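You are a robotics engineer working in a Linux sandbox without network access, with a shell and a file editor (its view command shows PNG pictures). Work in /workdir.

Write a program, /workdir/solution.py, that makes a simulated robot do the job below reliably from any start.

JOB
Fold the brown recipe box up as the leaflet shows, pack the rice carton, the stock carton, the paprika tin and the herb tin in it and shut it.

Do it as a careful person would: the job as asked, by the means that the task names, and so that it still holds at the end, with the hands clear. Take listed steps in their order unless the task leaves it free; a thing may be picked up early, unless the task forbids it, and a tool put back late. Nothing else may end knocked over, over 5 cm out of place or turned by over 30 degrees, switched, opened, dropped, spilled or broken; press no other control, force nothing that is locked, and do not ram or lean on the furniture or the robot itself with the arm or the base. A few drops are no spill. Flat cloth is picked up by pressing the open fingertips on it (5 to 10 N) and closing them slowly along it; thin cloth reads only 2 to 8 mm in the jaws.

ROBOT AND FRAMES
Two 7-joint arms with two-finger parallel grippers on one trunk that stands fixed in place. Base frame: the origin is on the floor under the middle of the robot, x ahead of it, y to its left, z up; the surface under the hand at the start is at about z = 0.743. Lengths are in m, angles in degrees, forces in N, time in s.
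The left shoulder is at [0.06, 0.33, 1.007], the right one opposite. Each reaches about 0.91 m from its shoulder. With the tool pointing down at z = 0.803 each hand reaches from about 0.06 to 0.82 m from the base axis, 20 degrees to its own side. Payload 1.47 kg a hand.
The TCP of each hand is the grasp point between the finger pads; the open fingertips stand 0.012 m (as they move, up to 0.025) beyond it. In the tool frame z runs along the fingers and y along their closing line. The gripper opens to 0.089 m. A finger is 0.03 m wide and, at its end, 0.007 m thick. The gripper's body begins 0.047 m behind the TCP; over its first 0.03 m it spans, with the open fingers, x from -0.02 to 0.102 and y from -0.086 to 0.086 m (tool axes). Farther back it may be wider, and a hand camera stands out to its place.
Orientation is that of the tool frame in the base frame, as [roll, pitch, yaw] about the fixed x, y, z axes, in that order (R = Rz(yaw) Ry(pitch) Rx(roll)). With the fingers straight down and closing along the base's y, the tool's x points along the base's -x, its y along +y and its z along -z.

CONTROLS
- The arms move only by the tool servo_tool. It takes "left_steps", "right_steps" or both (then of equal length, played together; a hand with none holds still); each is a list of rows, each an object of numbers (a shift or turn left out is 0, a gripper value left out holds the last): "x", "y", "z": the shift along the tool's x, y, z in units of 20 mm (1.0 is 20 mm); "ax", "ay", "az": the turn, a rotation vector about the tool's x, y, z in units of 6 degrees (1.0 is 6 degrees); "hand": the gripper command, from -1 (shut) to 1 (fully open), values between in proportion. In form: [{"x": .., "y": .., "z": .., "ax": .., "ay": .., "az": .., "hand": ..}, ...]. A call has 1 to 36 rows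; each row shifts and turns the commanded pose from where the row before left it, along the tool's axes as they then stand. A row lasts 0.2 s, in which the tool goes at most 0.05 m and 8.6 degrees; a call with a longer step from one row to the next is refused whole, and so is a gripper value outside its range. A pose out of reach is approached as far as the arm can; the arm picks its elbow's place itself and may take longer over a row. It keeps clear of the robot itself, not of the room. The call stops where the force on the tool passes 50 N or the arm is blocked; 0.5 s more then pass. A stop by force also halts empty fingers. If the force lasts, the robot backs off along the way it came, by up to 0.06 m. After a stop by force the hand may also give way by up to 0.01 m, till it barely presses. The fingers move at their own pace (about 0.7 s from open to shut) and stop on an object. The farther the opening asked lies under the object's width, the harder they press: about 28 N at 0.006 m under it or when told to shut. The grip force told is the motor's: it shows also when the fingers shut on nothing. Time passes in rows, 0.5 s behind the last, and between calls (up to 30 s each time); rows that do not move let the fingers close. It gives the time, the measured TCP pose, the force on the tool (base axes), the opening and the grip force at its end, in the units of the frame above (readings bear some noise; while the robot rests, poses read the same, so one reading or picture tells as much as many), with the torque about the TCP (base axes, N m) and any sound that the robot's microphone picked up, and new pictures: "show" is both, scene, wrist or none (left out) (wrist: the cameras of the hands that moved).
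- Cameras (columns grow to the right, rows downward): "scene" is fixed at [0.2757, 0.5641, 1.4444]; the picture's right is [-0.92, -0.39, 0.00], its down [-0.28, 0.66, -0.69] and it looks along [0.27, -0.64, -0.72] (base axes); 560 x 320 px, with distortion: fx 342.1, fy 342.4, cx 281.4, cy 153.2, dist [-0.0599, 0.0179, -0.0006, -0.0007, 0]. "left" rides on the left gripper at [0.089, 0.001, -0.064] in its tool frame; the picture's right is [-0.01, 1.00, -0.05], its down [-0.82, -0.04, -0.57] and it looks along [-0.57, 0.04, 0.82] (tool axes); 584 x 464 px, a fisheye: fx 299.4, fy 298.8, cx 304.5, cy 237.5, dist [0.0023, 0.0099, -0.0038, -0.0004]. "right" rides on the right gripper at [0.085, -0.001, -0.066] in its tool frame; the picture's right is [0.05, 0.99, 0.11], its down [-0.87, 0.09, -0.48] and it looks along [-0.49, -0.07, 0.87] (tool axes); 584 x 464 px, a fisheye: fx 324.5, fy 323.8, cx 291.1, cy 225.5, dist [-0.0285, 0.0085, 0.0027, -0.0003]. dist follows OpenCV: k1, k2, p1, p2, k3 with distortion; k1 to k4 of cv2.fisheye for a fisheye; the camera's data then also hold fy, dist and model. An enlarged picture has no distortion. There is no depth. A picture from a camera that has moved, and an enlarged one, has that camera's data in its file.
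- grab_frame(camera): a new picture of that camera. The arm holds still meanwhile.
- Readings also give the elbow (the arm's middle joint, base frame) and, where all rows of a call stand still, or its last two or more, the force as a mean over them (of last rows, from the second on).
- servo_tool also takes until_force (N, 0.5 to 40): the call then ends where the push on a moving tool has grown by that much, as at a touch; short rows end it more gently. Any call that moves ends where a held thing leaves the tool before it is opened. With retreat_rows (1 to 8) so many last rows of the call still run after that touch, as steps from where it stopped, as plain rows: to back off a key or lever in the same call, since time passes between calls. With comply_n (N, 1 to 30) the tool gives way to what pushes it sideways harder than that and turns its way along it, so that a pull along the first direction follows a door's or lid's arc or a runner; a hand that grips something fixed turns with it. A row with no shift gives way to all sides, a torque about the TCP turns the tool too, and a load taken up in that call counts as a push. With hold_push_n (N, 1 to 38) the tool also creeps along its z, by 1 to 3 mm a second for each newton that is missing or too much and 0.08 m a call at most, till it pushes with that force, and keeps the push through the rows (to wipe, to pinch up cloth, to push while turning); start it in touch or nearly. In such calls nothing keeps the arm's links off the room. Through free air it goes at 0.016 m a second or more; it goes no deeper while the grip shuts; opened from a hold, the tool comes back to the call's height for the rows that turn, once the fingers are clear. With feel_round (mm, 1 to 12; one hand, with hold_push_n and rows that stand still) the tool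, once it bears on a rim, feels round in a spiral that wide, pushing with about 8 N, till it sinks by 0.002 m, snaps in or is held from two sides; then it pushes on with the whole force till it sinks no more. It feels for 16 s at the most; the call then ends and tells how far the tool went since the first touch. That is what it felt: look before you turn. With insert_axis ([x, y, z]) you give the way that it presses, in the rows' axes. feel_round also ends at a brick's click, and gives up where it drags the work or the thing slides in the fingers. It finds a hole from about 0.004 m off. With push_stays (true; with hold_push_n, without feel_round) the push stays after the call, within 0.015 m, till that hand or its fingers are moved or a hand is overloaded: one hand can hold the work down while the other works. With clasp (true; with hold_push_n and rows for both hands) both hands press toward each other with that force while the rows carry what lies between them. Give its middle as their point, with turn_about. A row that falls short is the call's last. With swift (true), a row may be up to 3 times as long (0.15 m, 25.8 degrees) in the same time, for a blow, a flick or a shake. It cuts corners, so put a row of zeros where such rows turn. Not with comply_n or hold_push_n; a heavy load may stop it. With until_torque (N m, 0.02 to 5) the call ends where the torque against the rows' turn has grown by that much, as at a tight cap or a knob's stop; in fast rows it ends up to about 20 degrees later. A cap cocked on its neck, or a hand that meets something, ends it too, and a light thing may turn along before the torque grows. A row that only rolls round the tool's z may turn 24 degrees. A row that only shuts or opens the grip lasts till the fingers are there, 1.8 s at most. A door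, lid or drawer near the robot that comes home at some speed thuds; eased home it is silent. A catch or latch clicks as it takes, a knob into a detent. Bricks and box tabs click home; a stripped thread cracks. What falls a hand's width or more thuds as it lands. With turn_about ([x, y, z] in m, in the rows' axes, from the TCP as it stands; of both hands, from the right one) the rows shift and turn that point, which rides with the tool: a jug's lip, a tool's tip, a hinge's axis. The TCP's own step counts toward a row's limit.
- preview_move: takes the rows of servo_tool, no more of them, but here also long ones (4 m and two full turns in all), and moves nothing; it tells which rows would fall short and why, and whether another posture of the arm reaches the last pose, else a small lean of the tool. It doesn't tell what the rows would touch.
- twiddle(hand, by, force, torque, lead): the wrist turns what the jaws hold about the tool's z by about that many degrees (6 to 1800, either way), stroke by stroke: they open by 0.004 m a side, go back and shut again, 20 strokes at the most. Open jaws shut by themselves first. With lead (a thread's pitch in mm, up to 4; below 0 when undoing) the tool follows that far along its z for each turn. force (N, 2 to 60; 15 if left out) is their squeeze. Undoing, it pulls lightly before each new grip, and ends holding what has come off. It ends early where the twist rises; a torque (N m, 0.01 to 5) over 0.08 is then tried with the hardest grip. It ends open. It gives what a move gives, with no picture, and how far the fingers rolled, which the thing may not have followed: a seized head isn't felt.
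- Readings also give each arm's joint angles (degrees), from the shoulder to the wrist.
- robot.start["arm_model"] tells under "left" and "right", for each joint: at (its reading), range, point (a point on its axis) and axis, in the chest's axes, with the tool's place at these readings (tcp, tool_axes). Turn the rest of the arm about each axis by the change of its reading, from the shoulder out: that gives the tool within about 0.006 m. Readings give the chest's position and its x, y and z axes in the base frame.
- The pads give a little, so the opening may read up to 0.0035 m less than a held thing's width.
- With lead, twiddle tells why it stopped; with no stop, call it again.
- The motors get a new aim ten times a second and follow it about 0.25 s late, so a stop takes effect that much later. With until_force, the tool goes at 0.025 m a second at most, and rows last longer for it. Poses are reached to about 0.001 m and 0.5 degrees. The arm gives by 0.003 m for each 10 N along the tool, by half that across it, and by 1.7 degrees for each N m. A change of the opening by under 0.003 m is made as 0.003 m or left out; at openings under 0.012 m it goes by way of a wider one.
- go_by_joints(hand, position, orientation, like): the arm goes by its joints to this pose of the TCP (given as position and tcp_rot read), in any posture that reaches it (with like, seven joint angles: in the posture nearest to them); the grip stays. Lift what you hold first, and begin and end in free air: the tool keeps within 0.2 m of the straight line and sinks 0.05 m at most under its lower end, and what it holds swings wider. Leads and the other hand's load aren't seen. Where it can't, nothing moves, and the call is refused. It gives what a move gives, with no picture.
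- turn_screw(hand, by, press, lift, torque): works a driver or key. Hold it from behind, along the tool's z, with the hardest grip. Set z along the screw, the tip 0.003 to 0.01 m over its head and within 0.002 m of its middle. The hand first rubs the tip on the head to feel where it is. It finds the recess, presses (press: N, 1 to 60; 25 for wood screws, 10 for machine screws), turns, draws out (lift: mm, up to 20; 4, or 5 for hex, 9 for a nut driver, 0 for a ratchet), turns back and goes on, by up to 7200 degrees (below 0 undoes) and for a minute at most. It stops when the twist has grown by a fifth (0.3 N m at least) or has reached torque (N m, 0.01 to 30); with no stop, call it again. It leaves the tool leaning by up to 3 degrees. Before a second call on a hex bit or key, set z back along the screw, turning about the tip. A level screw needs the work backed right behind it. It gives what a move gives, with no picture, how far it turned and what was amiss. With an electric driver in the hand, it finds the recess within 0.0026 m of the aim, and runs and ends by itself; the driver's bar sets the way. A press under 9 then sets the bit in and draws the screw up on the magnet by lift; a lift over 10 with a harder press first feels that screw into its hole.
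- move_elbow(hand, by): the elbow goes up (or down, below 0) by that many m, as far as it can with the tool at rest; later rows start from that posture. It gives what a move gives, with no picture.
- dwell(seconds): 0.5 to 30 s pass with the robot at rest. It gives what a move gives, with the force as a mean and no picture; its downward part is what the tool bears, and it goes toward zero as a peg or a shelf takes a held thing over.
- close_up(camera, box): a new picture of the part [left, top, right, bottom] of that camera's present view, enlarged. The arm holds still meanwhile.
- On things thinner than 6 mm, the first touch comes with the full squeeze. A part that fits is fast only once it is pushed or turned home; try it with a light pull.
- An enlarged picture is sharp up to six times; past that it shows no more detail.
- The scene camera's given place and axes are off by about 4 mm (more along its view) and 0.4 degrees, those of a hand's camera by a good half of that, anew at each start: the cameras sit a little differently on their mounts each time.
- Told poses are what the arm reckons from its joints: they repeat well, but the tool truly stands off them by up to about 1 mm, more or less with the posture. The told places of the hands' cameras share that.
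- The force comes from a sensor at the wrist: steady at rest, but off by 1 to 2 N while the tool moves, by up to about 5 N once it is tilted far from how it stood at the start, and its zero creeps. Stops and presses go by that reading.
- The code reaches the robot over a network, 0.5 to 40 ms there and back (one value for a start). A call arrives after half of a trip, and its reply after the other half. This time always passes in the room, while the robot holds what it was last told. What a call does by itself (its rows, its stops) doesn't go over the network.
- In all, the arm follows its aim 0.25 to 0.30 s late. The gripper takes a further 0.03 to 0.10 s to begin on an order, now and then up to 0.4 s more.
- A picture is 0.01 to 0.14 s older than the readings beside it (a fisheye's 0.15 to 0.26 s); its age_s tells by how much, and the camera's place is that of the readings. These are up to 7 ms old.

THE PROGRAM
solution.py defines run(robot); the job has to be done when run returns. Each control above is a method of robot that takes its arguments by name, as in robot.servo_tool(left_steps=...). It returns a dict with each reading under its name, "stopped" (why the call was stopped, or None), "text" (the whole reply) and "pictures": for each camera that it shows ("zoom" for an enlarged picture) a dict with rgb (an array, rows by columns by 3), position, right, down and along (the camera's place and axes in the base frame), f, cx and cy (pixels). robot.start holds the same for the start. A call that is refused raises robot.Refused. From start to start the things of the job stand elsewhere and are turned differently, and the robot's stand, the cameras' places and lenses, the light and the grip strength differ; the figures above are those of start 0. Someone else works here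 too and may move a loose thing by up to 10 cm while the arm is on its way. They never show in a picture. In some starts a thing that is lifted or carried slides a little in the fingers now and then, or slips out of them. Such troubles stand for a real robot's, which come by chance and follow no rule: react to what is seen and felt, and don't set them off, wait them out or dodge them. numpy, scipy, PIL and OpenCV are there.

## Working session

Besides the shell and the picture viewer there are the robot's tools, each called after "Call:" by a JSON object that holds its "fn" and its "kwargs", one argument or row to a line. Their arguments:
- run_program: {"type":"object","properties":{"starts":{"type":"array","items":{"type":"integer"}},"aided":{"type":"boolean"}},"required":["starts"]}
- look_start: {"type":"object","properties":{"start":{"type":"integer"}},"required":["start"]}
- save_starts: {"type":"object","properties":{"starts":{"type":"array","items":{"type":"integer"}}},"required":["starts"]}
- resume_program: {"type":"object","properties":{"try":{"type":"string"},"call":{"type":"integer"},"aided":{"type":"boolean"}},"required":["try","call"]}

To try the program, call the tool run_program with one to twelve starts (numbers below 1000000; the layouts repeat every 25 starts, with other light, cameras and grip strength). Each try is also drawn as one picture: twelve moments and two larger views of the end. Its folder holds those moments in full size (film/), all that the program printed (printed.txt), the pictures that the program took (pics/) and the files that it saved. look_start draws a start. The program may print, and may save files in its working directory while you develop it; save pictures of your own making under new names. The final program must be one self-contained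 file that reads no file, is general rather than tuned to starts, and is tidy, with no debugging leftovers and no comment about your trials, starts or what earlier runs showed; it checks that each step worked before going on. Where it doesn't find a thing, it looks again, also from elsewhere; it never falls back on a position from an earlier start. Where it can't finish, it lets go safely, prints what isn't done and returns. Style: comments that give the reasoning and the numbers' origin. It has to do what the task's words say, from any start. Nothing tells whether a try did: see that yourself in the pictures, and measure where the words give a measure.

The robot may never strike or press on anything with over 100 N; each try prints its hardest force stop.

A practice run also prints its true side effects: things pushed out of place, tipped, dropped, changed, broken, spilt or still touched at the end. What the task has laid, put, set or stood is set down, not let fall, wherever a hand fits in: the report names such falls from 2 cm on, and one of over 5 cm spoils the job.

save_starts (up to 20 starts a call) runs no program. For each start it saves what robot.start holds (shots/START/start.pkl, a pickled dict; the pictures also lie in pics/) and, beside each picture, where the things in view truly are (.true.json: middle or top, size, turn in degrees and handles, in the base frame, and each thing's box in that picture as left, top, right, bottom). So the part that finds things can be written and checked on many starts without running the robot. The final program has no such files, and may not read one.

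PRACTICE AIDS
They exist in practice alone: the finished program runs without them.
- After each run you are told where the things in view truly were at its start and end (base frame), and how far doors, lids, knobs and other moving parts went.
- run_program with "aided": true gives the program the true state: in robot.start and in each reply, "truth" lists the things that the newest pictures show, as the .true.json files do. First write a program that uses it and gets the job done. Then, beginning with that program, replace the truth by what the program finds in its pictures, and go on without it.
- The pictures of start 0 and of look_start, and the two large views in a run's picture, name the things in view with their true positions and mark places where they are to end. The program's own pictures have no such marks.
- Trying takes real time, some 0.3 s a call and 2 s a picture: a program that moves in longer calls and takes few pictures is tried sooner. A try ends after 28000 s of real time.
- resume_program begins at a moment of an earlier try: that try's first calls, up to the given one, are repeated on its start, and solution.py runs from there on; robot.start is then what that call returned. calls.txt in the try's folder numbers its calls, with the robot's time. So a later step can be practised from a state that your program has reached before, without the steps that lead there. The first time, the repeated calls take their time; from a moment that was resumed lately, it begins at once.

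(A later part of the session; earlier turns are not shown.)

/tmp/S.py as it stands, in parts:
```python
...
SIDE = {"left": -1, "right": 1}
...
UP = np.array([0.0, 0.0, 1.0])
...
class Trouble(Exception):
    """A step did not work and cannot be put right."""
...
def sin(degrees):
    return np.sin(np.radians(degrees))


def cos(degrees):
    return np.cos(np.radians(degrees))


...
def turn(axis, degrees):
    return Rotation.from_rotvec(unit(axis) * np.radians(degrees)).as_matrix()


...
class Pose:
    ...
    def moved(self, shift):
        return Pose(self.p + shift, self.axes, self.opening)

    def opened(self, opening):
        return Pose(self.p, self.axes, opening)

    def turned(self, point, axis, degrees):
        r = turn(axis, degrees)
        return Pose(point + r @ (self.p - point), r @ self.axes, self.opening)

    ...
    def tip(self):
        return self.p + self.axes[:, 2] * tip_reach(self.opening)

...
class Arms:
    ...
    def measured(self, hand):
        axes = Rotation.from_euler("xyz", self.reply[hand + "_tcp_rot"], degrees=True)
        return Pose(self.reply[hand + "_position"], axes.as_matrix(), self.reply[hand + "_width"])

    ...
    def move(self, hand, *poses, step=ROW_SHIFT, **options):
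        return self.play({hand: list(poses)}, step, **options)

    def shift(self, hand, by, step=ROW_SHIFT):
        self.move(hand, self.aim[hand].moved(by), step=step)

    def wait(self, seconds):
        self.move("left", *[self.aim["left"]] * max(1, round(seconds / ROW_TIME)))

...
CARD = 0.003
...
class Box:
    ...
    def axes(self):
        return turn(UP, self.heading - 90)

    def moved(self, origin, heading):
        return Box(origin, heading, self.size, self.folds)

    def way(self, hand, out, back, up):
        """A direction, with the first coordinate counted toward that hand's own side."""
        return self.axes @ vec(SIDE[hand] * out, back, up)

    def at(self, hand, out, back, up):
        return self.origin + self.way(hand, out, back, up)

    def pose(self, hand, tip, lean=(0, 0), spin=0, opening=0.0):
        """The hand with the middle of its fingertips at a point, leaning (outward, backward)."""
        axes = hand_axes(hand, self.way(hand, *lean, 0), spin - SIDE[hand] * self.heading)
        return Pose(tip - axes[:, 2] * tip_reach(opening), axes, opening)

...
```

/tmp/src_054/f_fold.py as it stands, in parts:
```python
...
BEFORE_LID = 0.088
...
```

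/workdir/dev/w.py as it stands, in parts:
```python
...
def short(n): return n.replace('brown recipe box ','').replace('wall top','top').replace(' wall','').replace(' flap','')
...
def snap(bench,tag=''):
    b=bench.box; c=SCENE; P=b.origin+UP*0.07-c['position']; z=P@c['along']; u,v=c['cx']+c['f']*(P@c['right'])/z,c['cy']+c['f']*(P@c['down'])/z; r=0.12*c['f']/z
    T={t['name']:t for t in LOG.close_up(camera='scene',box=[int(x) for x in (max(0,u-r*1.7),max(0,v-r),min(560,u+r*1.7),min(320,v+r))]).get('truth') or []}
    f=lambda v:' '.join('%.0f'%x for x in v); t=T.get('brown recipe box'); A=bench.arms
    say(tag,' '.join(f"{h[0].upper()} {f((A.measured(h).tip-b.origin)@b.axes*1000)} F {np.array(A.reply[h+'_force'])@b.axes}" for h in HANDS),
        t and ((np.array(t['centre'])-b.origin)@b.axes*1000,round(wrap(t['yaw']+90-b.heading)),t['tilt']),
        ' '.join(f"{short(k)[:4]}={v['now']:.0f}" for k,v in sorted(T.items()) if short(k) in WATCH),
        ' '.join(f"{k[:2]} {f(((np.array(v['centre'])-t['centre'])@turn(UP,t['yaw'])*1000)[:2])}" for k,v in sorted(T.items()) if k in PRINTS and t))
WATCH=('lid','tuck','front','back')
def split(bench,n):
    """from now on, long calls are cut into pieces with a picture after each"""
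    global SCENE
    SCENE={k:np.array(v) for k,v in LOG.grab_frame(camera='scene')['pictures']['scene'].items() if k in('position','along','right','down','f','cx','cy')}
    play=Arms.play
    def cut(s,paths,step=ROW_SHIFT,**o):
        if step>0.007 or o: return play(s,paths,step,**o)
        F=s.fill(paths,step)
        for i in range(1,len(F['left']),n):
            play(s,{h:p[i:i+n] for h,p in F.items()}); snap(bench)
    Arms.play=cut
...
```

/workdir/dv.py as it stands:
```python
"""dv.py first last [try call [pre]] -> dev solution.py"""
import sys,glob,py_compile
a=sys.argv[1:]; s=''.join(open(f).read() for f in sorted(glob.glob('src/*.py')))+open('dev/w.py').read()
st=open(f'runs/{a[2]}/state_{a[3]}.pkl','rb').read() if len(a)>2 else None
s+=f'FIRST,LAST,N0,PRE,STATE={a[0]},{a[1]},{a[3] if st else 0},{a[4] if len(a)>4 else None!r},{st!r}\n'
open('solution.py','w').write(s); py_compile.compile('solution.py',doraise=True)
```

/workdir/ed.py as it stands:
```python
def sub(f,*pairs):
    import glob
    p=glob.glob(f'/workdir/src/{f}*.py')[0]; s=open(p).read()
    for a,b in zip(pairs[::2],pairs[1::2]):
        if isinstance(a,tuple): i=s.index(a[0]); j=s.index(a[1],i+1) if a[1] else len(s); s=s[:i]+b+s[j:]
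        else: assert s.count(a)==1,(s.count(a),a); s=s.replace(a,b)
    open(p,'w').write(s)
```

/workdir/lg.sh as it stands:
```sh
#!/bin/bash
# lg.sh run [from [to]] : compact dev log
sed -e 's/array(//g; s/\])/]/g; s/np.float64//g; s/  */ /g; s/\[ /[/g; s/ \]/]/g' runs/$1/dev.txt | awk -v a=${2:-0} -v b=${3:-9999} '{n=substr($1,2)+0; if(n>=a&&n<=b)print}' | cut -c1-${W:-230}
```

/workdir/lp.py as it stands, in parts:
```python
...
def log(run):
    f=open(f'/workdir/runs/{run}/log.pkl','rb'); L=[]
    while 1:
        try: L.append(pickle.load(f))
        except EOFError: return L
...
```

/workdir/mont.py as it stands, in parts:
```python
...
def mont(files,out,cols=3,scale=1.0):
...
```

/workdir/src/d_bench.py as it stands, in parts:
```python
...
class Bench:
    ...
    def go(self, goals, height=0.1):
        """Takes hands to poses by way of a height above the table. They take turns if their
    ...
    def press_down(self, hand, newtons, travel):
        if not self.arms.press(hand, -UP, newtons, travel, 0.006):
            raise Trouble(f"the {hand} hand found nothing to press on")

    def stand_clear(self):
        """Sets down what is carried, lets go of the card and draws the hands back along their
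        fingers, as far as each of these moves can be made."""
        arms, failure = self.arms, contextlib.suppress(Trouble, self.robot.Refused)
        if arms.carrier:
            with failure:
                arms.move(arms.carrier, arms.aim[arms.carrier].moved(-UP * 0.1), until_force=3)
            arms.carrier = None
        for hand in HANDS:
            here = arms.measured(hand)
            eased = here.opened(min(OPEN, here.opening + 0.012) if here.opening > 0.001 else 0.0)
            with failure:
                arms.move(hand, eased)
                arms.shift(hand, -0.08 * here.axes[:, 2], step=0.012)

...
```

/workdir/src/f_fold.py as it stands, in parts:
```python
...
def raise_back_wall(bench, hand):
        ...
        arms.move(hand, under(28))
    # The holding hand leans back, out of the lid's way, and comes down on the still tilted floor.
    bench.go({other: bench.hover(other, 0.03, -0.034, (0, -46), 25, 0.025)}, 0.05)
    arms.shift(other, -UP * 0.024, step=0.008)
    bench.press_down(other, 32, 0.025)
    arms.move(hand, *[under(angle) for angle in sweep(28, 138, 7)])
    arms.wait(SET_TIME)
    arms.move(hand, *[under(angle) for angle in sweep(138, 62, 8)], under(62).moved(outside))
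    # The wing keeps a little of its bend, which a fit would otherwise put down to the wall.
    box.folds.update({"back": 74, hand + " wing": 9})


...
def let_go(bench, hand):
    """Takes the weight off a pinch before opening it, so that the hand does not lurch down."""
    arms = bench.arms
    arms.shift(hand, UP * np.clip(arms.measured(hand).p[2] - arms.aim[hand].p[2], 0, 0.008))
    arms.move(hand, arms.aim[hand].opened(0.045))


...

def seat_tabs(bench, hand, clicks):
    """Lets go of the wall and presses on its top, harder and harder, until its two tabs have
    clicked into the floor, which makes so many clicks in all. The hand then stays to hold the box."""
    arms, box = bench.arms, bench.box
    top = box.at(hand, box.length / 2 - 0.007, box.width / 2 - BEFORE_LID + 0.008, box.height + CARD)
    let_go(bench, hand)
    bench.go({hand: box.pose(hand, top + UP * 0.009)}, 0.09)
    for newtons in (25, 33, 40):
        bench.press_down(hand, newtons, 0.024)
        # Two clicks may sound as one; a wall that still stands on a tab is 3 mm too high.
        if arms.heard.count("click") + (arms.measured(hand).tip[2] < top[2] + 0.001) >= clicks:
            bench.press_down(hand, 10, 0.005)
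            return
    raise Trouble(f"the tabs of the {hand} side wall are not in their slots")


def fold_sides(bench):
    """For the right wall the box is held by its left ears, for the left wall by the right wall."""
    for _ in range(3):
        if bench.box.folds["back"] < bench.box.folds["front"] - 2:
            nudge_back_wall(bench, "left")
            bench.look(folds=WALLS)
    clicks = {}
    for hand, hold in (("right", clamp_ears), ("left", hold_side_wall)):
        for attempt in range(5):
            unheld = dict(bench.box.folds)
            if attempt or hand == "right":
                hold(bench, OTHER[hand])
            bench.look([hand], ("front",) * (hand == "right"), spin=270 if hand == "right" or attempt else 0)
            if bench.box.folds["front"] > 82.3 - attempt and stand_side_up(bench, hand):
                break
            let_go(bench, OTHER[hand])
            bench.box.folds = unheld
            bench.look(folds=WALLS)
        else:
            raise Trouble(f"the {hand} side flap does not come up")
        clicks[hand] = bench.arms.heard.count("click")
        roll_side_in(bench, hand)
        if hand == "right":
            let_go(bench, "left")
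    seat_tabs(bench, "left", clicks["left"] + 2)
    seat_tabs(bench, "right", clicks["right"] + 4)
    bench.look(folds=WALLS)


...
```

```bash
cd /workdir && W=200 ./lg.sh 063_start247 195 220; python lp.py 063_start247 205 218 | cut -c1-170; W=200 ./lg.sh 063_start252 155 180; python lp.py 063_start252 168 179 | cut -c1-170
```

```text
[200 423s] > roll_side_in left
[206 432s] > seat_tabs left 2
[211 437s] # ['heard: click, click']
[215 440s] # ['stops so far: 1, the hardest at 50 N', 'stopped in row 1 (left hand): the force on the tool passed its limit at 50 N (the readings are from after the stop); the commanded pose is now th
[216 441s] # ['stops so far: 1, the hardest at 50 N']
[217 443s] # ['stops so far: 1, the hardest at 50 N']
[218 443s] end {'left top': 94, 'left inner': 86, 'left outer': 90, 'left front ear': 90, 'right top': 77, 'left back ear': 90, 'right inner': 102, 'right front ear': 90, 'right outer': 90, 'right lid
[212.4 134.2  59.3] [480.2  40.8 732.2] 5.0
205 432s 1r |L -104.3 -21.1 16.7 w9.1 g24 F -3.2 0.6 3.9 |R 101.5 -18.2 15.8 w9.7 g24 F 2.9 -0.6 10.7  
206 432s 1r |L -104.3 -21.1 16.6 w9.1 g25 F -3.6 -0.5 7.2 |R 101.5 -18.2 15.7 w9.7 g24 F 2.2 -0.1 8.8  
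207 433s 1r |L -104.3 -21.3 16.5 w9.1 g25 F -2.4 1.6 1.0 |R 101.5 -18.2 15.7 w9.7 g24 F 2.4 -0.3 9.1  
208 434s 1r |L -101.7 -21.0 18.1 w45.2 g0 F 0.4 -0.0 -0.1 |R 101.3 -18.3 15.7 w9.7 g24 F 1.9 -0.2 8.5  
209 436s 5r |L -98.2 -13.4 71.1 w0.0 g22 F 0.4 -0.2 -0.1 |R 101.3 -18.3 15.7 w9.1 g24 F 1.5 -0.3 8.6  
210 437s 1r |L -98.1 -13.2 64.8 w0.0 g23 F 0.3 -0.3 -0.3 |R 101.3 -18.3 15.7 w9.1 g24 F 1.5 -0.2 8.3  
211 437s 1r |L -97.4 -12.6 62.1 w0.0 g23 F -0.2 -2.4 6.4 |R 101.3 -18.3 15.7 w9.1 g24 F 1.3 0.2 7.9 click, click 
212 438s 1r |L -96.6 -12.7 60.9 w0.0 g23 F -1.1 -5.5 15.2 |R 101.3 -18.3 15.6 w9.1 g24 F 1.4 0.7 7.9  
213 439s 1r |L -96.3 -12.5 59.1 w0.0 g23 F -2.1 -7.3 20.7 |R 101.3 -18.3 15.6 w9.1 g24 F 1.2 1.0 7.6  
214 440s 1r |L -93.9 -11.6 56.7 w0.0 g23 F 3.7 0.4 4.3 |R 100.7 -18.5 15.5 w9.1 g24 F -2.6 1.1 3.2  
215 440s 1r |L -93.6 -11.7 54.4 w0.0 g0 F 1.1 0.2 -0.1 |R 100.3 -18.4 15.6 w9.1 g24 F -0.6 0.5 0.8  stopped in row 1 (left hand): the force 
216 441s 1r |L -93.4 -11.8 54.4 w0.0 g0 F 1.0 -0.2 0.4 |R 100.4 -18.4 15.5 w21.3 g0 F 0.1 0.4 0.7  
217 443s 7r |L -93.7 -11.9 54.4 w0.0 g0 F 0.5 -0.3 0.2 |R 100.5 -19.8 95.1 w21.3 g0 F -0.1 0.5 0.7  
[158 348s] fit 2 0.92 at [477.3 -43.] -2.9 err ([-0.7, 1.], 0.1, 0) front=74(+1) lbe=87(+0) lfe=93(-6) rbe=85(+2) rfe=90(-3) rlw=11
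[158 348s] > clamp_ears left
[164 363s] fit 1 0.88 at [479.3 -42.3] -3.3 err ([-0.7, 1.7], -0.3, 0) back=89(-2) front=87(-4) lbe=89(-2) lfe=89(-2) rfe=90(-3)
[164 363s] > stand_side_up right
[171 384s] > roll_side_in right
[180 399s] end {'left front ear': 93, 'left back ear': 87, 'right inner': 55, 'left outer': 0, 'left lid wing': 0, 'left top': 0, 'right top': 34, 'right lid wing': 9, 'right front ear': 90, 'front': 
[224.9 136.1  63.7] [479.3 -42.3 741.8] -3.3
168 376s 1r |L -107.5 -1.7 4.5 w3.2 g18 F -0.2 -0.6 2.3 |R 234.2 -43.6 15.6 w0.0 g15 F 1.3 0.4 -0.6  
169 376s 1r |L -107.3 -1.6 4.3 w3.2 g18 F -2.1 -1.2 7.9 |R 234.2 -43.7 15.7 w0.0 g15 F 1.5 0.4 -0.6  
170 377s 1r |L -107.3 -1.5 4.3 w3.2 g18 F -2.6 -1.8 8.8 |R 234.3 -43.7 15.8 w0.0 g15 F 1.7 0.5 -0.7  
171 384s 31r |L -107.9 -0.2 4.3 w3.6 g18 F -2.3 0.3 7.9 |R 71.6 -20.1 77.1 w0.0 g17 F 1.9 -0.3 2.0  
172 386s 7r |L -107.8 -0.2 4.3 w3.6 g19 F -2.2 0.6 8.1 |R 98.4 -19.3 77.8 w56.8 g1 F -0.4 0.6 2.4  
173 387s 5r |L -107.8 -0.2 4.3 w3.6 g19 F -2.3 0.5 8.0 |R 96.6 -19.4 58.1 w57.2 g1 F -0.3 0.9 4.6  
174 390s 10r |L -105.7 -0.8 4.0 w4.0 g19 F 0.9 1.4 6.8 |R 90.9 -18.7 24.0 w47.2 g16 F -8.2 -1.8 17.8  
175 393s 9r |L -105.6 -0.9 4.1 w4.0 g18 F 0.6 -0.2 7.3 |R 98.6 -19.7 85.3 w88.8 g0 F 0.2 0.1 0.1  
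176 394s 1r |L -105.2 -1.6 4.5 w15.6 g0 F 1.2 -0.3 2.3 |R 98.6 -19.7 85.3 w88.8 g0 F 0.1 -0.1 0.0  
177 396s 7r |L -106.3 -13.1 82.9 w16.0 g0 F 0.4 -0.5 -0.3 |R 98.6 -19.6 85.2 w88.8 g0 F 0.1 -0.1 0.0  
178 397s 1r |L -106.2 -12.9 82.8 w16.0 g0 F 0.5 -0.4 -0.4 |R 98.6 -19.6 85.2 w88.8 g0 F 0.2 -0.1 0.0  
179 399s 7r |L -106.2 -12.9 82.7 w16.0 g0 F 0.5 -0.4 -0.4 |R 98.6 -19.4 164.3 w88.8 g0 F -0.1 -0.0 0.0  
```

```bash
cd /workdir && python - <<'E'
s=open('dev/w.py').read()
s=s.replace("def split(bench,n):","def split(bench,n,lim=0.007):").replace("if step>0.007 or o","if step>lim or o").replace("""f"{short(k)[:4]}={v['now']:.0f}\"""","""f"{''.join(w[0] for w in short(k).split()) if ' ' in short(k) else short(k)[:4]}={v['now']:.0f}\"""")
open('dev/w.py','w').write(s)
E
python dv.py 7 6 063_start252 171 "
WATCH=('front','back','right top','right inner','right outer','right front ear','right back ear','right lid wing')
split(bench,2,1); snap(bench); roll_side_in(bench,'right')"
```

```text
(no output)
```

Call:
{"fn": "resume_program", "kwargs": {
  "try": "063_start252",
  "call": 171,
  "aided": true
}}

```text
start 252: the program ran to its end; ended at 412 s after 57 calls; force stops 0; side effects: none; picture: runs/064_start252/film.png
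truly, at the start (base frame, m): brown recipe box middle [0.507, -0.148, 0.742], turned -81.0 degrees; rice carton middle [0.513, 0.185, 0.756], turned -92.0 degrees; brown recipe box inside top [0.511, -0.147, 0.744], turned -81.0 degrees; stock carton middle [0.427, -0.437, 0.755], turned -93.0 degrees; paprika tin middle [0.669, 0.111, 0.755], turned -97.0 degrees; herb tin middle [0.639, -0.361, 0.755], turned -96.0 degrees; brown recipe box left front ear middle [0.387, -0.026, 0.742], turned to -0.0 degrees (shut 90.0, open 0.0); brown recipe box left inner wall middle [0.472, 0.064, 0.742], turned to 0.0 degrees (shut 90.0, open 0.0); brown recipe box left wall top middle [0.478, 0.03, 0.742], turned to 0.0 degrees (shut 90.0, open 0.0); brown recipe box left outer wall middle [0.484, -0.005, 0.742], turned to 0.0 degrees (shut 90.0, open 0.0); brown recipe box right front ear middle [0.432, -0.302, 0.742], turned to -0.0 degrees (shut 90.0, open 0.0); brown recipe box right wall top middle [0.536, -0.326, 0.742], turned to 0.0 degrees (shut 90.0, open 0.0); brown recipe box right inner wall middle [0.542, -0.36, 0.742], turned to 0.0 degrees (shut 90.0, open 0.0); brown recipe box left back ear middle [0.582, 0.006, 0.742], turned to 0.0 degrees (shut 90.0, open 0.0); brown recipe box right outer wall middle [0.531, -0.291, 0.742], turned to 0.0 degrees (shut 90.0, open 0.0); brown recipe box front wall middle [0.408, -0.164, 0.742], turned to 0.0 degrees (shut 90.0, open 0.0)
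truly, at the end (base frame, m): brown recipe box middle [0.484, -0.038, 0.742], turned -91.0 degrees; rice carton middle [0.677, 0.199, 0.756], turned -94.0 degrees; brown recipe box inside top [0.488, -0.038, 0.744], turned -91.0 degrees; stock carton middle [0.427, -0.437, 0.755], turned -93.0 degrees; paprika tin middle [0.715, 0.115, 0.755], turned -101.0 degrees; herb tin middle [0.639, -0.361, 0.755], turned -96.0 degrees; brown recipe box left front ear middle [0.44, 0.071, 0.78], turned to 92.9 degrees (shut 90.0, open 0.0); brown recipe box left back ear middle [0.535, 0.072, 0.78], turned to 86.8 degrees (shut 90.0, open 0.0); brown recipe box right inner wall middle [0.481, -0.166, 0.816], turned to 57.5 degrees (shut 90.0, open 0.0); brown recipe box left outer wall middle [0.487, 0.107, 0.742], turned to 0.0 degrees (shut 90.0, open 0.0); brown recipe box left lid wing middle [0.595, 0.085, 0.868], turned to 0.0 degrees (shut 90.0, open 0.0); brown recipe box left wall top middle [0.488, 0.142, 0.742], turned to 0.1 degrees (shut 90.0, open 0.0); brown recipe box right wall top middle [0.48, -0.191, 0.795], turned to 37.0 degrees (shut 90.0, open 0.0); brown recipe box right front ear middle [0.435, -0.146, 0.78], turned to 90.1 degrees (shut 90.0, open 0.0); brown recipe box front wall middle [0.407, -0.036, 0.773], turned to 74.4 degrees (shut 90.0, open 0.0); brown recipe box right lid wing middle [0.585, -0.165, 0.87], turned to 9.3 degrees (shut 90.0, open 0.0)
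truly, parts that move: brown recipe box left front ear turns from 90 (shut) to 0 (open) degrees: -0 at the start, -0 to 164.3 on the way, 92.9 at the end; brown recipe box left inner wall turns from 90 (shut) to 0 (open) degrees: 0 at the start, 0 to 0 on the way, 0 at the end; brown recipe box left wall top turns from 90 (shut) to 0 (open) degrees: 0 at the start, 0 to 0.1 on the way, 0.1 at the end; brown recipe box left outer wall turns from 90 (shut) to 0 (open) degrees: 0 at the start, 0 to 1.2 on the way, 0 at the end; brown recipe box right front ear turns from 90 (shut) to 0 (open) degrees: -0 at the start, -0 to 165.5 on the way, 90.1 at the end; brown recipe box right wall top turns from 90 (shut) to 0 (open) degrees: 0 at the start, 0 to 69 on the way, 37 at the end; brown recipe box right inner wall turns from 90 (shut) to 0 (open) degrees: 0 at the start, 0 to 110 on the way, 57.5 at the end; brown recipe box left back ear turns from 90 (shut) to 0 (open) degrees: 0 at the start, -0.1 to 146.8 on the way, 86.8 at the end
Stopped: the right inner wall jams. Not done: pre.
```

```bash
cd /workdir && W=190 ./lg.sh 064_start252 171 204 | sed 's/L -[^R]*R/R/; s/ he .*//; s/ pa .*//; s/ ri [0-9-].*//; s/ st .*//'; ls runs/064_start252/pics/*zoom*.png | head -40 | tr '\n' ' ' | sed 's/runs.064_start252.pics.//g'
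```

```text
[173 0s] R 72 -20 77 F [1.9 -0.3 2.] ([-5.6, 4.4, 0.2], 1, 0) fron=87 rbe=97 rfe=91 ri=12 ro=90 rt=62
[173 0s] > roll_side_in right
[175 385s] R 78 -20 76 F [0.6 -0.9 2.8] ([-5.6, 4.4, 0.2], 1, 0) rbe=97 rfe=91 ri=13 ro=90 rt=64
[177 386s] R 87 -19 76 F [-0.5 0.9 2.4] ([-5.6, 4.4, 0.2], 1, 0) rbe=95 rfe=90 ri=12 ro=89 rt=66
[179 387s] R 94 -19 76 F [-0.5 -0.6 2.4] ([-5.6, 4.4, 0.2], 1, 0) rbe=94 rfe=90 ri=10 ro=88 rt=69
[181 389s] R 98 -19 77 F [-0.5 -0.6 2.] ([-5.6, 4.4, 0.2], 1, 0) rbe=94 rfe=90 ri=10 ro=88 rt=69
[183 390s] R 97 -19 69 F [-0.3 -0.4 3.8] ([-5.6, 4.4, 0.2], 1, 0) rbe=94 rfe=90 ri=22 ro=88 rt=67
[185 391s] R 96 -19 63 F [-0.5 0.5 4.9] ([-5.6, 4.4, 0.2], 1, 0) rbe=96 rfe=90 ri=35 ro=90 rt=63
[187 392s] R 97 -19 58 F [-0.4 -0.3 4.3] ([-5.6, 4.4, 0.2], 1, 0) rbe=94 rfe=90 ri=48 ro=89 rt=59
[189 393s] R 94 -19 50 F [-0.2 -0.5 4.2] ([-5.6, 4.4, 0.2], 1, 0) rbe=92 rfe=90 ri=64 ro=89 rt=55
[191 394s] R 90 -19 42 F [-1.2 0.3 5.1] ([-5.6, 4.4, 0.2], 1, 0) fron=87 rbe=90 rfe=90 ri=78 ro=88 rt=53
[193 395s] R 90 -18 33 F [-2. 0.1 7.5] ([-5.6, 4.4, 0.2], 1, 0) fron=87 rbe=89 rfe=90 ri=96 ro=89 rt=48
[195 397s] R 91 -18 27 F [-3.1 0.2 13.8] ([-5.6, 4.4, 0.2], 1, 0) fron=87 rbe=89 rfe=90 ri=106 ro=89 rt=48
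[197 398s] R 92 -18 24 F [-6.6 -2.1 19.] ([-5.6, 4.4, 0.2], 1, 0) fron=87 rbe=89 rfe=90 ri=110 ro=89 rt=50
[199 399s] R 92 -20 27 F [-0.4 0.1 0.9] ([-4.6, 4.4, 0.2], 1, 0) fron=87 rbe=89 rfe=90 ri=91 ro=88 rt=53
[201 400s] R 92 -20 45 F [-0.1 -0.1 1.2] ([-4.6, 4.4, 0.2], 2, 0) fron=87 rbe=89 rfe=90 ri=78 ro=86 rt=48
[203 401s] R 98 -19 61 F [0.1 0.4 0.8] ([-4.6, 4.4, 0.2], 2, 0) rbe=87 rfe=90 ri=69 ro=78 rt=44
209_zoom.png 211_zoom.png 213_zoom.png 215_zoom.png 217_zoom.png 219_zoom.png 221_zoom.png 223_zoom.png 225_zoom.png 227_zoom.png 229_zoom.png 231_zoom.png 233_zoom.png 235_zoom.png 237_zoom.png 239_zoom.png 241_zoom.png 243_zoom.png 246_zoom.png 248_zoom.png 250_zoom.png 252_zoom.png 254_zoom.png 256_zoom.png 258_zoom.png 260_zoom.png 262_zoom.png 264_zoom.png 
```

```bash
cd /workdir && python - <<'E'
import lp,numpy as np,mont
S=lp.S
def show(run,ns):
  for n,k,kw,r in lp.log(run):
    if n in ns and r.get('truth'):
        T={t['name']:t for t in r['truth']}; b=T['brown recipe box']; R=S.turn(S.UP,b['yaw'])
        print(run,n,b['centre'],b['yaw'],{k[17:]:(((np.array(t['centre'])-b['centre'])@R*1000).round().tolist(),t.get('now')) for k,t in T.items() if 'back' in k or 'front' in k or 'wing' in k})
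show('063_start252',(164,)); show('064_start252',(173,191))
mont.mont([f'runs/064_start252/pics/{n}_zoom.png' for n in (209,223,229,233)],'/tmp/m.png',2,0.9)
E
python lp.py 063_start252 159 168 | cut -c1-170
```

```text
063_start252 164 [0.48, -0.044, 0.742] -93.0 {'left front ear': ([-109.0, -39.0, 32.0], 89.4), 'left back ear': ([-109.0, 38.0, 32.0], 89.3), 'front wall': ([1.0, -70.0, 32.0], 87.4), 'left lid wing': ([-125.0, 73.0, 132.0], 0.0), 'back wall': ([0.0, 69.0, 32.0], 88.6), 'right front ear': ([109.0, -39.0, 32.0], 90.0)}
064_start252 173 [0.484, -0.037, 0.742] -92.0 {'left front ear': ([-106.0, -40.0, 32.0], 96.5), 'left back ear': ([-107.0, 44.0, 36.0], 96.4), 'right front ear': ([108.0, -39.0, 32.0], 91.3), 'right back ear': ([106.0, 45.0, 36.0], 96.6), 'front wall': ([-1.0, -70.0, 32.0], 87.1)}
064_start252 191 [0.484, -0.037, 0.742] -92.0 {'left front ear': ([-106.0, -40.0, 32.0], 96.4), 'right front ear': ([109.0, -38.0, 32.0], 90.2), 'left back ear': ([-106.0, 43.0, 36.0], 96.4), 'right back ear': ([109.0, 45.0, 36.0], 90.1), 'front wall': ([0.0, -69.0, 32.0], 87.3)}
[224.9 136.1  63.7] [479.3 -42.3 741.8] -3.3
159 357s 36r |L -109.5 -5.2 101.3 w36.0 g0 F 0.1 -0.2 0.1 |R 121.4 -94.0 169.3 w0.0 g17 F 0.0 -0.1 0.1  
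160 359s 8r |L -108.6 -3.5 19.2 w36.0 g0 F 0.0 -0.4 0.0 |R 121.4 -94.0 169.3 w0.0 g17 F 0.0 0.0 0.0  
161 360s 1r |L -108.6 -3.6 18.8 w3.2 g18 F 0.2 -0.3 -0.1 |R 121.4 -94.0 169.3 w0.0 g17 F 0.0 -0.2 0.0  
162 362s 8r |L -107.1 -1.8 4.3 w3.2 g18 F -1.8 -5.5 14.4 |R 121.3 -94.3 169.5 w0.0 g17 F -0.1 -0.0 0.1  
163 363s 3r |L -107.0 -1.8 4.2 w3.2 g18 F -1.8 -5.6 14.3 |R 122.4 -91.1 169.6 w0.0 g18 F -0.1 -0.2 0.1  
165 371s 32r |L -107.0 -1.6 4.1 w3.2 g18 F -0.9 -4.3 13.7 |R 268.6 -43.9 36.6 w0.0 g18 F 0.9 0.7 -0.7  
166 373s 6r |L -108.2 -2.6 23.8 w3.2 g18 F 0.0 -0.3 -0.7 |R 268.6 -43.8 36.4 w0.0 g17 F 0.8 0.5 -0.4  
167 374s 2r |L -107.8 -2.7 23.8 w3.2 g18 F -0.1 -0.2 -0.7 |R 234.0 -43.7 15.6 w0.0 g15 F 1.7 0.3 -0.6  
168 376s 1r |L -107.5 -1.7 4.5 w3.2 g18 F -0.2 -0.6 2.3 |R 234.2 -43.6 15.6 w0.0 g15 F 1.3 0.4 -0.6  
```

View /tmp/m.png

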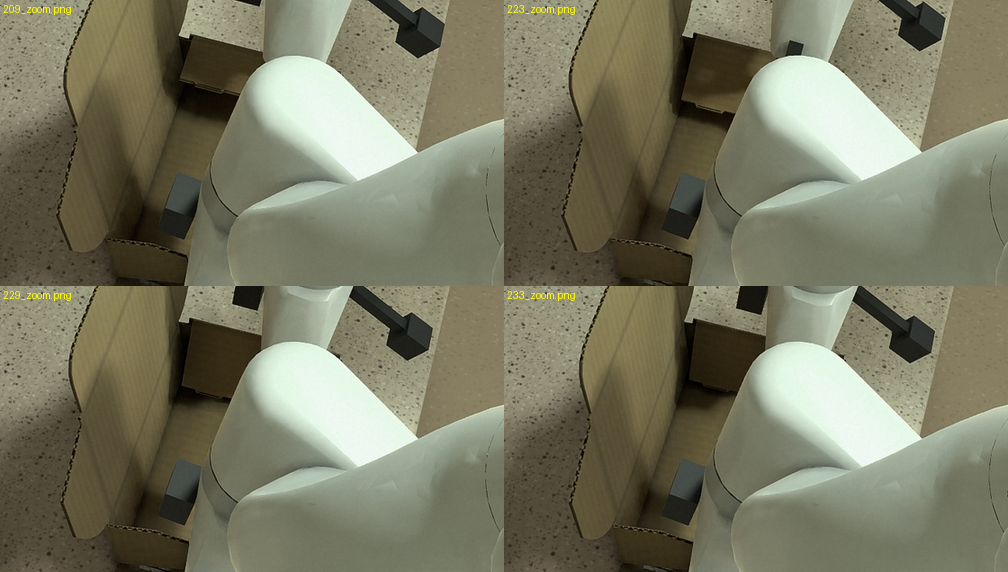

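```bash
cd /workdir; python - <<'E'
s=open('dev/w.py').read()
i=s.index("        ' '.join(f\"{k[:2]} {f((("); j=s.index("WATCH=")
s=s[:i]+'''        ' '.join(f"{k[-8:]} {f(((np.array(v['centre'])-t['centre'])@turn(UP,t['yaw'])*1000))}" for k,v in sorted(T.items()) if short(k) in PLACES and t))
PLACES=()
'''+s[j:]
open('dev/w.py','w').write(s)
E
python dv.py 7 6 063_start252 164 "
WATCH=('front','back','right top','right inner','right outer','left back ear','right back ear'); PLACES=('left back ear',)
split(bench,3,1); snap(bench); stand_side_up(bench,'right')"
```

```text
(no output)
```

Call:
{"fn": "resume_program", "kwargs": {
  "try": "063_start252",
  "call": 164,
  "aided": true
}}

```text
start 252: the program ran to its end; ended at 396 s after 58 calls; force stops 0; side effects: gift box is still touched; gift box left front ear is still touched; gift box left back ear is still touched; gift box right inner is still touched; picture: runs/065_start252/film.png
truly, at the start (base frame, m): brown recipe box middle [0.507, -0.148, 0.742], turned -81.0 degrees; rice carton middle [0.513, 0.185, 0.756], turned -92.0 degrees; brown recipe box inside top [0.511, -0.147, 0.744], turned -81.0 degrees; stock carton middle [0.427, -0.437, 0.755], turned -93.0 degrees; paprika tin middle [0.669, 0.111, 0.755], turned -97.0 degrees; herb tin middle [0.639, -0.361, 0.755], turned -96.0 degrees; brown recipe box left front ear middle [0.387, -0.026, 0.742], turned to -0.0 degrees (shut 90.0, open 0.0); brown recipe box left inner wall middle [0.472, 0.064, 0.742], turned to 0.0 degrees (shut 90.0, open 0.0); brown recipe box left wall top middle [0.478, 0.03, 0.742], turned to 0.0 degrees (shut 90.0, open 0.0); brown recipe box left outer wall middle [0.484, -0.005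, 0.742], turned to 0.0 degrees (shut 90.0, open 0.0); brown recipe box right front ear middle [0.432, -0.302, 0.742], turned to -0.0 degrees (shut 90.0, open 0.0); brown recipe box right wall top middle [0.536, -0.326, 0.742], turned to 0.0 degrees (shut 90.0, open 0.0); brown recipe box right inner wall middle [0.542, -0.36, 0.742], turned to 0.0 degrees (shut 90.0, open 0.0); brown recipe box left back ear middle [0.582, 0.006, 0.742], turned to 0.0 degrees (shut 90.0, open 0.0); brown recipe box right outer wall middle [0.531, -0.291, 0.742], turned to 0.0 degrees (shut 90.0, open 0.0); brown recipe box front wall middle [0.408, -0.164, 0.742], turned to 0.0 degrees (shut 90.0, open 0.0)
truly, at the end (base frame, m): brown recipe box middle [0.485, -0.035, 0.742], turned -92.0 degrees; rice carton middle [0.677, 0.199, 0.756], turned -94.0 degrees; brown recipe box inside top [0.489, -0.036, 0.744], turned -92.0 degrees; stock carton middle [0.427, -0.437, 0.755], turned -93.0 degrees; paprika tin middle [0.715, 0.115, 0.755], turned -101.0 degrees; herb tin middle [0.639, -0.361, 0.755], turned -96.0 degrees; brown recipe box left front ear middle [0.449, 0.071, 0.774], turned to 97.8 degrees (shut 90.0, open 0.0); brown recipe box right inner wall middle [0.482, -0.111, 0.818], turned to 11.7 degrees (shut 90.0, open 0.0); brown recipe box left back ear middle [0.529, 0.068, 0.775], turned to 97.5 degrees (shut 90.0, open 0.0); brown recipe box left outer wall middle [0.49, 0.109, 0.743], turned to 0.8 degrees (shut 90.0, open 0.0); brown recipe box right wall top middle [0.48, -0.144, 0.808], turned to 61.8 degrees (shut 90.0, open 0.0); brown recipe box right front ear middle [0.441, -0.143, 0.774], turned to 90.1 degrees (shut 90.0, open 0.0); brown recipe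 box right outer wall middle [0.48, -0.148, 0.774], turned to 90.4 degrees (shut 90.0, open 0.0); brown recipe box left wall top middle [0.492, 0.145, 0.743], turned to 0.1 degrees (shut 90.0, open 0.0); brown recipe box right back ear middle [0.52, -0.146, 0.775], turned to 90.1 degrees (shut 90.0, open 0.0); brown recipe box right lid wing middle [0.555, -0.163, 0.875], turned to 15.8 degrees (shut 90.0, open 0.0)
truly, parts that move: brown recipe box left front ear turns from 90 (shut) to 0 (open) degrees: -0 at the start, -0 to 164.3 on the way, 97.8 at the end; brown recipe box left inner wall turns from 90 (shut) to 0 (open) degrees: 0 at the start, 0 to 0 on the way, 0 at the end; brown recipe box left wall top turns from 90 (shut) to 0 (open) degrees: 0 at the start, 0 to 0.1 on the way, 0.1 at the end; brown recipe box left outer wall turns from 90 (shut) to 0 (open) degrees: 0 at the start, 0 to 1.5 on the way, 0.8 at the end; brown recipe box right front ear turns from 90 (shut) to 0 (open) degrees: -0 at the start, -0 to 165.5 on the way, 90.1 at the end; brown recipe box right wall top turns from 90 (shut) to 0 (open) degrees: 0 at the start, 0 to 61.8 on the way, 61.8 at the end; brown recipe box right inner wall turns from 90 (shut) to 0 (open) degrees: 0 at the start, 0 to 12.9 on the way, 11.7 at the end; brown recipe box left back ear turns from 90 (shut) to 0 (open) degrees: 0 at the start, -0.1 to 146.8 on the way, 97.5 at the end
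The box is folded, packed and shut.
```

```bash
cd /workdir && W=190 ./lg.sh 065_start252 186 240 | sed 's/[0-9]*s\] //; s/back ear//'
```

```text
[186 L -107 -2 4 F [-1.1 -4. 13.6] R 269 -44 57 F [1.4 0.4 -0.6] ([1.6, 0.8, 0.2], 0, 0) back=89 fron=88 lbe=89 ri=-0 rt=0  -109 38 32
[188 L -107 -2 4 F [-0.9 -3.6 13.6] R 269 -44 37 F [0.9 0.5 -0.4] ([1.6, 0.8, 0.2], 0, 0) back=89 fron=88 lbe=89 ri=-0 rt=0  -109 38 32
[190 L -108 -3 9 F [0.4 -0.3 -0.1] R 269 -44 37 F [0.9 0.6 -0.6] ([0.7, -0.3, 8.2], 0, 2) back=88 fron=87 lbe=89 ri=-0 rt=0  -110 38 29
[192 L -108 -2 24 F [0.3 -0.2 -0.9] R 269 -44 37 F [1. 0.6 -0.5] ([1.6, 0.8, 27.2], 0, 4) back=88 fron=87 lbe=89 ri=-0 rt=0  -111 38 24
[194 L -108 -2 24 F [-0.4 -0.3 -0.6] R 234 -44 16 F [1.5 0.3 -0.8] ([1.6, 0.8, 27.2], 0, 4) fron=87 lbe=90 ri=0 ro=2 rt=1  -111 38 24
[197 L -107 -2 4 F [-1.5 -2.9 8.2] R 234 -44 16 F [1.6 0.4 -0.7] ([1.6, 1.8, 1.2], 0, 1) fron=87 lbe=90 ri=5 ro=12 rt=6  -110 37 31
[199 L -107 -2 4 F [-2.6 -2.4 9.8] R 234 -44 16 F [1.8 0.7 -0.7] ([1.6, 1.8, 1.2], 0, 1) fron=87 lbe=90 ri=5 ro=12 rt=6  -110 37 31
[201 L -107 -2 4 F [-2.5 -2.6 9.8] R 219 -44 48 F [1.9 0.5 -1.2] ([1.6, 1.8, 2.2], 0, 1) fron=87 lbe=90 ri=8 ro=24 rt=9  -110 38 30
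[203 L -107 -2 4 F [-1.9 -2.2 10.] R 200 -43 67 F [2.4 0.4 -0.9] ([1.6, 1.8, 1.2], 0, 1) fron=87 lbe=90 ri=7 ro=40 rt=8  -110 38 31
[205 L -107 -2 4 F [-1.4 -1.3 8.4] R 188 -38 75 F [1.8 0.3 -0.9] ([1.6, 1.8, 1.2], 0, 0) fron=87 lbe=90 ri=6 ro=49 rt=7  -109 38 31
[207 L -107 -2 4 F [-1.1 -1.8 8.2] R 175 -33 83 F [1.7 -0.1 -0.7] ([1.6, 1.8, 0.2], 0, 0) lbe=90 ri=5 ro=58 rt=6  -109 38 32
[209 L -108 -1 4 F [-2.3 -2.4 9.4] R 163 -27 92 F [7. -0.2 1.4] ([1.5, 2.8, 1.2], 1, 1) lbe=90 ri=3 ro=67 rt=4  -109 39 31
[211 L -109 1 5 F [-4.8 -0.8 10.7] R 148 -22 98 F [10.6 -0.1 3.1] ([-6.6, 4.3, 3.2], 0, 1) lbe=95 ri=6 ro=68 rt=7  -107 38 29
[213 L -108 1 4 F [-2. 1. 8.9] R 127 -20 101 F [1.2 0.2 -0.4] ([-7.6, 4.2, 0.2], 0, 0) lbe=98 rbe=88 ri=6 ro=81 rt=6  -105 40 33
[215 L -108 1 4 F [-1.7 0.8 8.5] R 111 -19 100 F [1.1 -0.3 0.8] ([-6.6, 4.3, 0.2], 1, 0) lbe=97 rbe=90 ri=5 ro=90 rt=6  -106 41 33
[217 L -108 1 4 F [-2.6 0.5 10.2] R 93 -20 93 F [3.1 -0.4 0.3] ([-7.6, 4.2, 1.2], 1, 0) lbe=98 rbe=90 ri=13 ro=90 rt=25  -105 41 32
[219 L -108 1 4 F [-2.1 1.1 8.9] R 77 -20 83 F [2.1 -0.7 2.1] ([-7.6, 5.2, 0.2], 1, 0) lbe=98 rbe=90 ri=12 ro=90 rt=51  -104 40 33
[221 L -108 1 4 F [-2.4 0.5 9.4] R 72 -20 77 F [1.8 -0.5 2.] ([-7.6, 5.2, 0.2], 1, 0) lbe=98 rbe=90 ri=12 ro=90 rt=62  -104 40 33
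[222 end {'left front ear': 98, 'right inner': 12, 'left ': 98, 'left outer': 1, 'right top': 62, 'right front ear': 90, 'right outer': 90, 'left top': 0, 'right back ear': 90,
```

```bash
cd /workdir; python - <<'E'
from ed import sub
sub('f_','''    # The wing keeps a little of its bend, which a fit would otherwise put down to the wall.
    box.folds.update({"back": 74, hand + " wing": 9})
''','''    box.folds["back"] = 74
    straighten_wing(bench, hand)


def straighten_wing(bench, hand):
    """Lifting the lid has bent its wing forward by some 10 degrees, into the side flap's way.
    A push would take the back wall along, so the wing is pinched and twisted back."""
    arms, box = bench.arms, bench.box
    length, width, height = box.size
    hinge, out = box.at(hand, length / 2 - 0.0112, width / 2, CARD / 2), box.way(hand, 1, 0, 0)
    upright = box.pose(hand, hinge + out * (0.85 * height - 0.035) + UP * (height + 0.6 * width), (72, 0), 90)
    pinch = upright.turned(hinge, box.axes[:, 0], 76 - 90)
    around = pinch.opened(0.06)
    arms.move(hand, around.moved(out * 0.055), around, around.opened(0.012), pinch)
    arms.wait(0.2)
    arms.move(hand, *[pinch.turned(hinge, box.way(hand, 0, cos(76), sin(76)), SIDE[hand] * angle)
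                      for angle in (6, 12, 16, 16, 16, 10, 3)])
    arms.move(hand, pinch.opened(0.012), around, around.moved(out * 0.055))
''',
('def seat_tabs(','def fold_sides('),'''def seat_tabs(bench, hand, clicks):
    """Lets go of the wall and presses on its top, harder and harder, until its two tabs have
    clicked into the floor, which makes so many clicks in all. The hand then stays to hold the box."""
    arms, box = bench.arms, bench.box
    wall = (arms.measured(hand).p - box.origin) @ box.way(hand, 1, 0, 0)
    top = box.at(hand, wall - 0.001, box.width / 2 - BEFORE_LID + 0.008, box.height + CARD)
    let_go(bench, hand)
    # Turned across the wall, the fingertips cannot slide off it.
    bench.go({hand: box.pose(hand, top + UP * 0.009, spin=45)}, 0.09)
    for newtons in (20, 28, 36):
        bench.press_down(hand, newtons, 0.024)
        # Two clicks may sound as one; a wall that still stands on a tab is 3 mm too high.
        if arms.heard.count("click") + (arms.measured(hand).tip[2] < top[2] + 0.001) >= clicks:
            bench.press_down(hand, 10, 0.005)
            return
    raise Trouble(f"the tabs of the {hand} side wall are not in their slots")


''')
sub('d_','''            with failure:
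                arms.move(hand, eased)
                arms.shift(hand, -0.08 * here.axes[:, 2], step=0.012)
''','''            for back in (0.0, 0.04, 0.08):
                with failure:
                    arms.move(hand, eased.moved(-back * here.axes[:, 2]), step=0.012)
''')
E
python dv.py 2 7 063_start239 63
```

```text
(no output)
```

Call:
{"fn": "resume_program", "kwargs": {
  "try": "063_start239",
  "call": 63,
  "aided": true
}}

```text
start 239: the program ran to its end; ended at 784 s after 325 calls; force stops 0; side effects: none; picture: runs/066_start239/film.png
truly, at the start (base frame, m): brown recipe box middle [0.514, -0.025, 0.743], turned -67.0 degrees; rice carton middle [0.526, 0.333, 0.757], turned -97.0 degrees; brown recipe box inside top [0.518, -0.023, 0.745], turned -67.0 degrees; stock carton middle [0.481, -0.29, 0.755], turned -104.0 degrees; paprika tin middle [0.726, -0.27, 0.755], turned -106.0 degrees; herb tin middle [0.707, 0.247, 0.755], turned -124.0 degrees; brown recipe box right front ear middle [0.475, -0.19, 0.743], turned to -0.0 degrees (shut 90.0, open 0.0); brown recipe box left inner wall middle [0.433, 0.173, 0.743], turned to 0.0 degrees (shut 90.0, open 0.0); brown recipe box front wall middle [0.422, -0.063, 0.743], turned to 0.0 degrees (shut 90.0, open 0.0); brown recipe box left wall top middle [0.446, 0.14, 0.743], turned to 0.0 degrees (shut 90.0, open 0.0); brown recipe box left outer wall middle [0.459, 0.108, 0.743], turned to 0.0 degrees (shut 90.0, open 0.0); brown recipe box right outer wall middle [0.569, -0.157, 0.743], turned to 0.0 degrees (shut 90.0, open 0.0); brown recipe box right wall top middle [0.582, -0.189, 0.743], turned to 0.0 degrees (shut 90.0, open 0.0); brown recipe box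 left front ear middle [0.37, 0.065, 0.743], turned to -0.0 degrees (shut 90.0, open 0.0); brown recipe box right inner wall middle [0.596, -0.222, 0.743], turned to 0.0 degrees (shut 90.0, open 0.0); brown recipe box left back ear middle [0.553, 0.141, 0.743], turned to 0.0 degrees (shut 90.0, open 0.0)
truly, at the end (base frame, m): brown recipe box left wall top middle [0.499, 0.112, 0.807], turned to 86.9 degrees (shut 90.0, open 0.0); brown recipe box right wall top middle [0.494, -0.104, 0.807], turned to 87.2 degrees (shut 90.0, open 0.0); brown recipe box left lid wing middle [0.499, 0.102, 0.781], turned to 94.7 degrees (shut 90.0, open 0.0); brown recipe box right lid wing middle [0.495, -0.094, 0.781], turned to 92.2 degrees (shut 90.0, open 0.0); brown recipe box left outer wall middle [0.499, 0.115, 0.775], turned to 89.6 degrees (shut 90.0, open 0.0); brown recipe box left inner wall middle [0.499, 0.108, 0.776], turned to 92.5 degrees (shut 90.0, open 0.0); brown recipe box right inner wall middle [0.494, -0.1, 0.776], turned to 92.1 degrees (shut 90.0, open 0.0); brown recipe box right outer wall middle [0.494, -0.107, 0.775], turned to 89.6 degrees (shut 90.0, open 0.0); brown recipe box lid middle [0.498, 0.004, 0.805], turned to 91.5 degrees (shut 90.0, open 0.0); brown recipe box front wall middle [0.428, 0.006, 0.775], turned to 89.3 degrees (shut 90.0, open 0.0); brown recipe box tuck flap middle [0.431, 0.006, 0.774], turned to 88.1 degrees (shut 90.0, open 0.0); brown recipe box back wall middle [0.565, 0.003, 0.775], turned to 90.5 degrees (shut 90.0, open 0.0)
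truly, parts that move: brown recipe box right front ear turns from 90 (shut) to 0 (open) degrees: -0 at the start, -0 to 164.8 on the way, 89.6 at the end; brown recipe box left inner wall turns from 90 (shut) to 0 (open) degrees: 0 at the start, 0 to 108.2 on the way, 92.5 at the end; brown recipe box front wall turns from 90 (shut) to 0 (open) degrees: 0 at the start, -4.6 to 126.4 on the way, 89.3 at the end; brown recipe box left wall top turns from 90 (shut) to 0 (open) degrees: 0 at the start, 0 to 98.9 on the way, 86.9 at the end; brown recipe box left outer wall turns from 90 (shut) to 0 (open) degrees: 0 at the start, 0 to 90.4 on the way, 89.6 at the end; brown recipe box right outer wall turns from 90 (shut) to 0 (open) degrees: 0 at the start, 0 to 90.4 on the way, 89.6 at the end; brown recipe box right wall top turns from 90 (shut) to 0 (open) degrees: 0 at the start, 0 to 98.7 on the way, 87.2 at the end; brown recipe box left front ear turns from 90 (shut) to 0 (open) degrees: -0 at the start, -0 to 164.3 on the way, 89.6 at the end
The box is folded, packed and shut.
```

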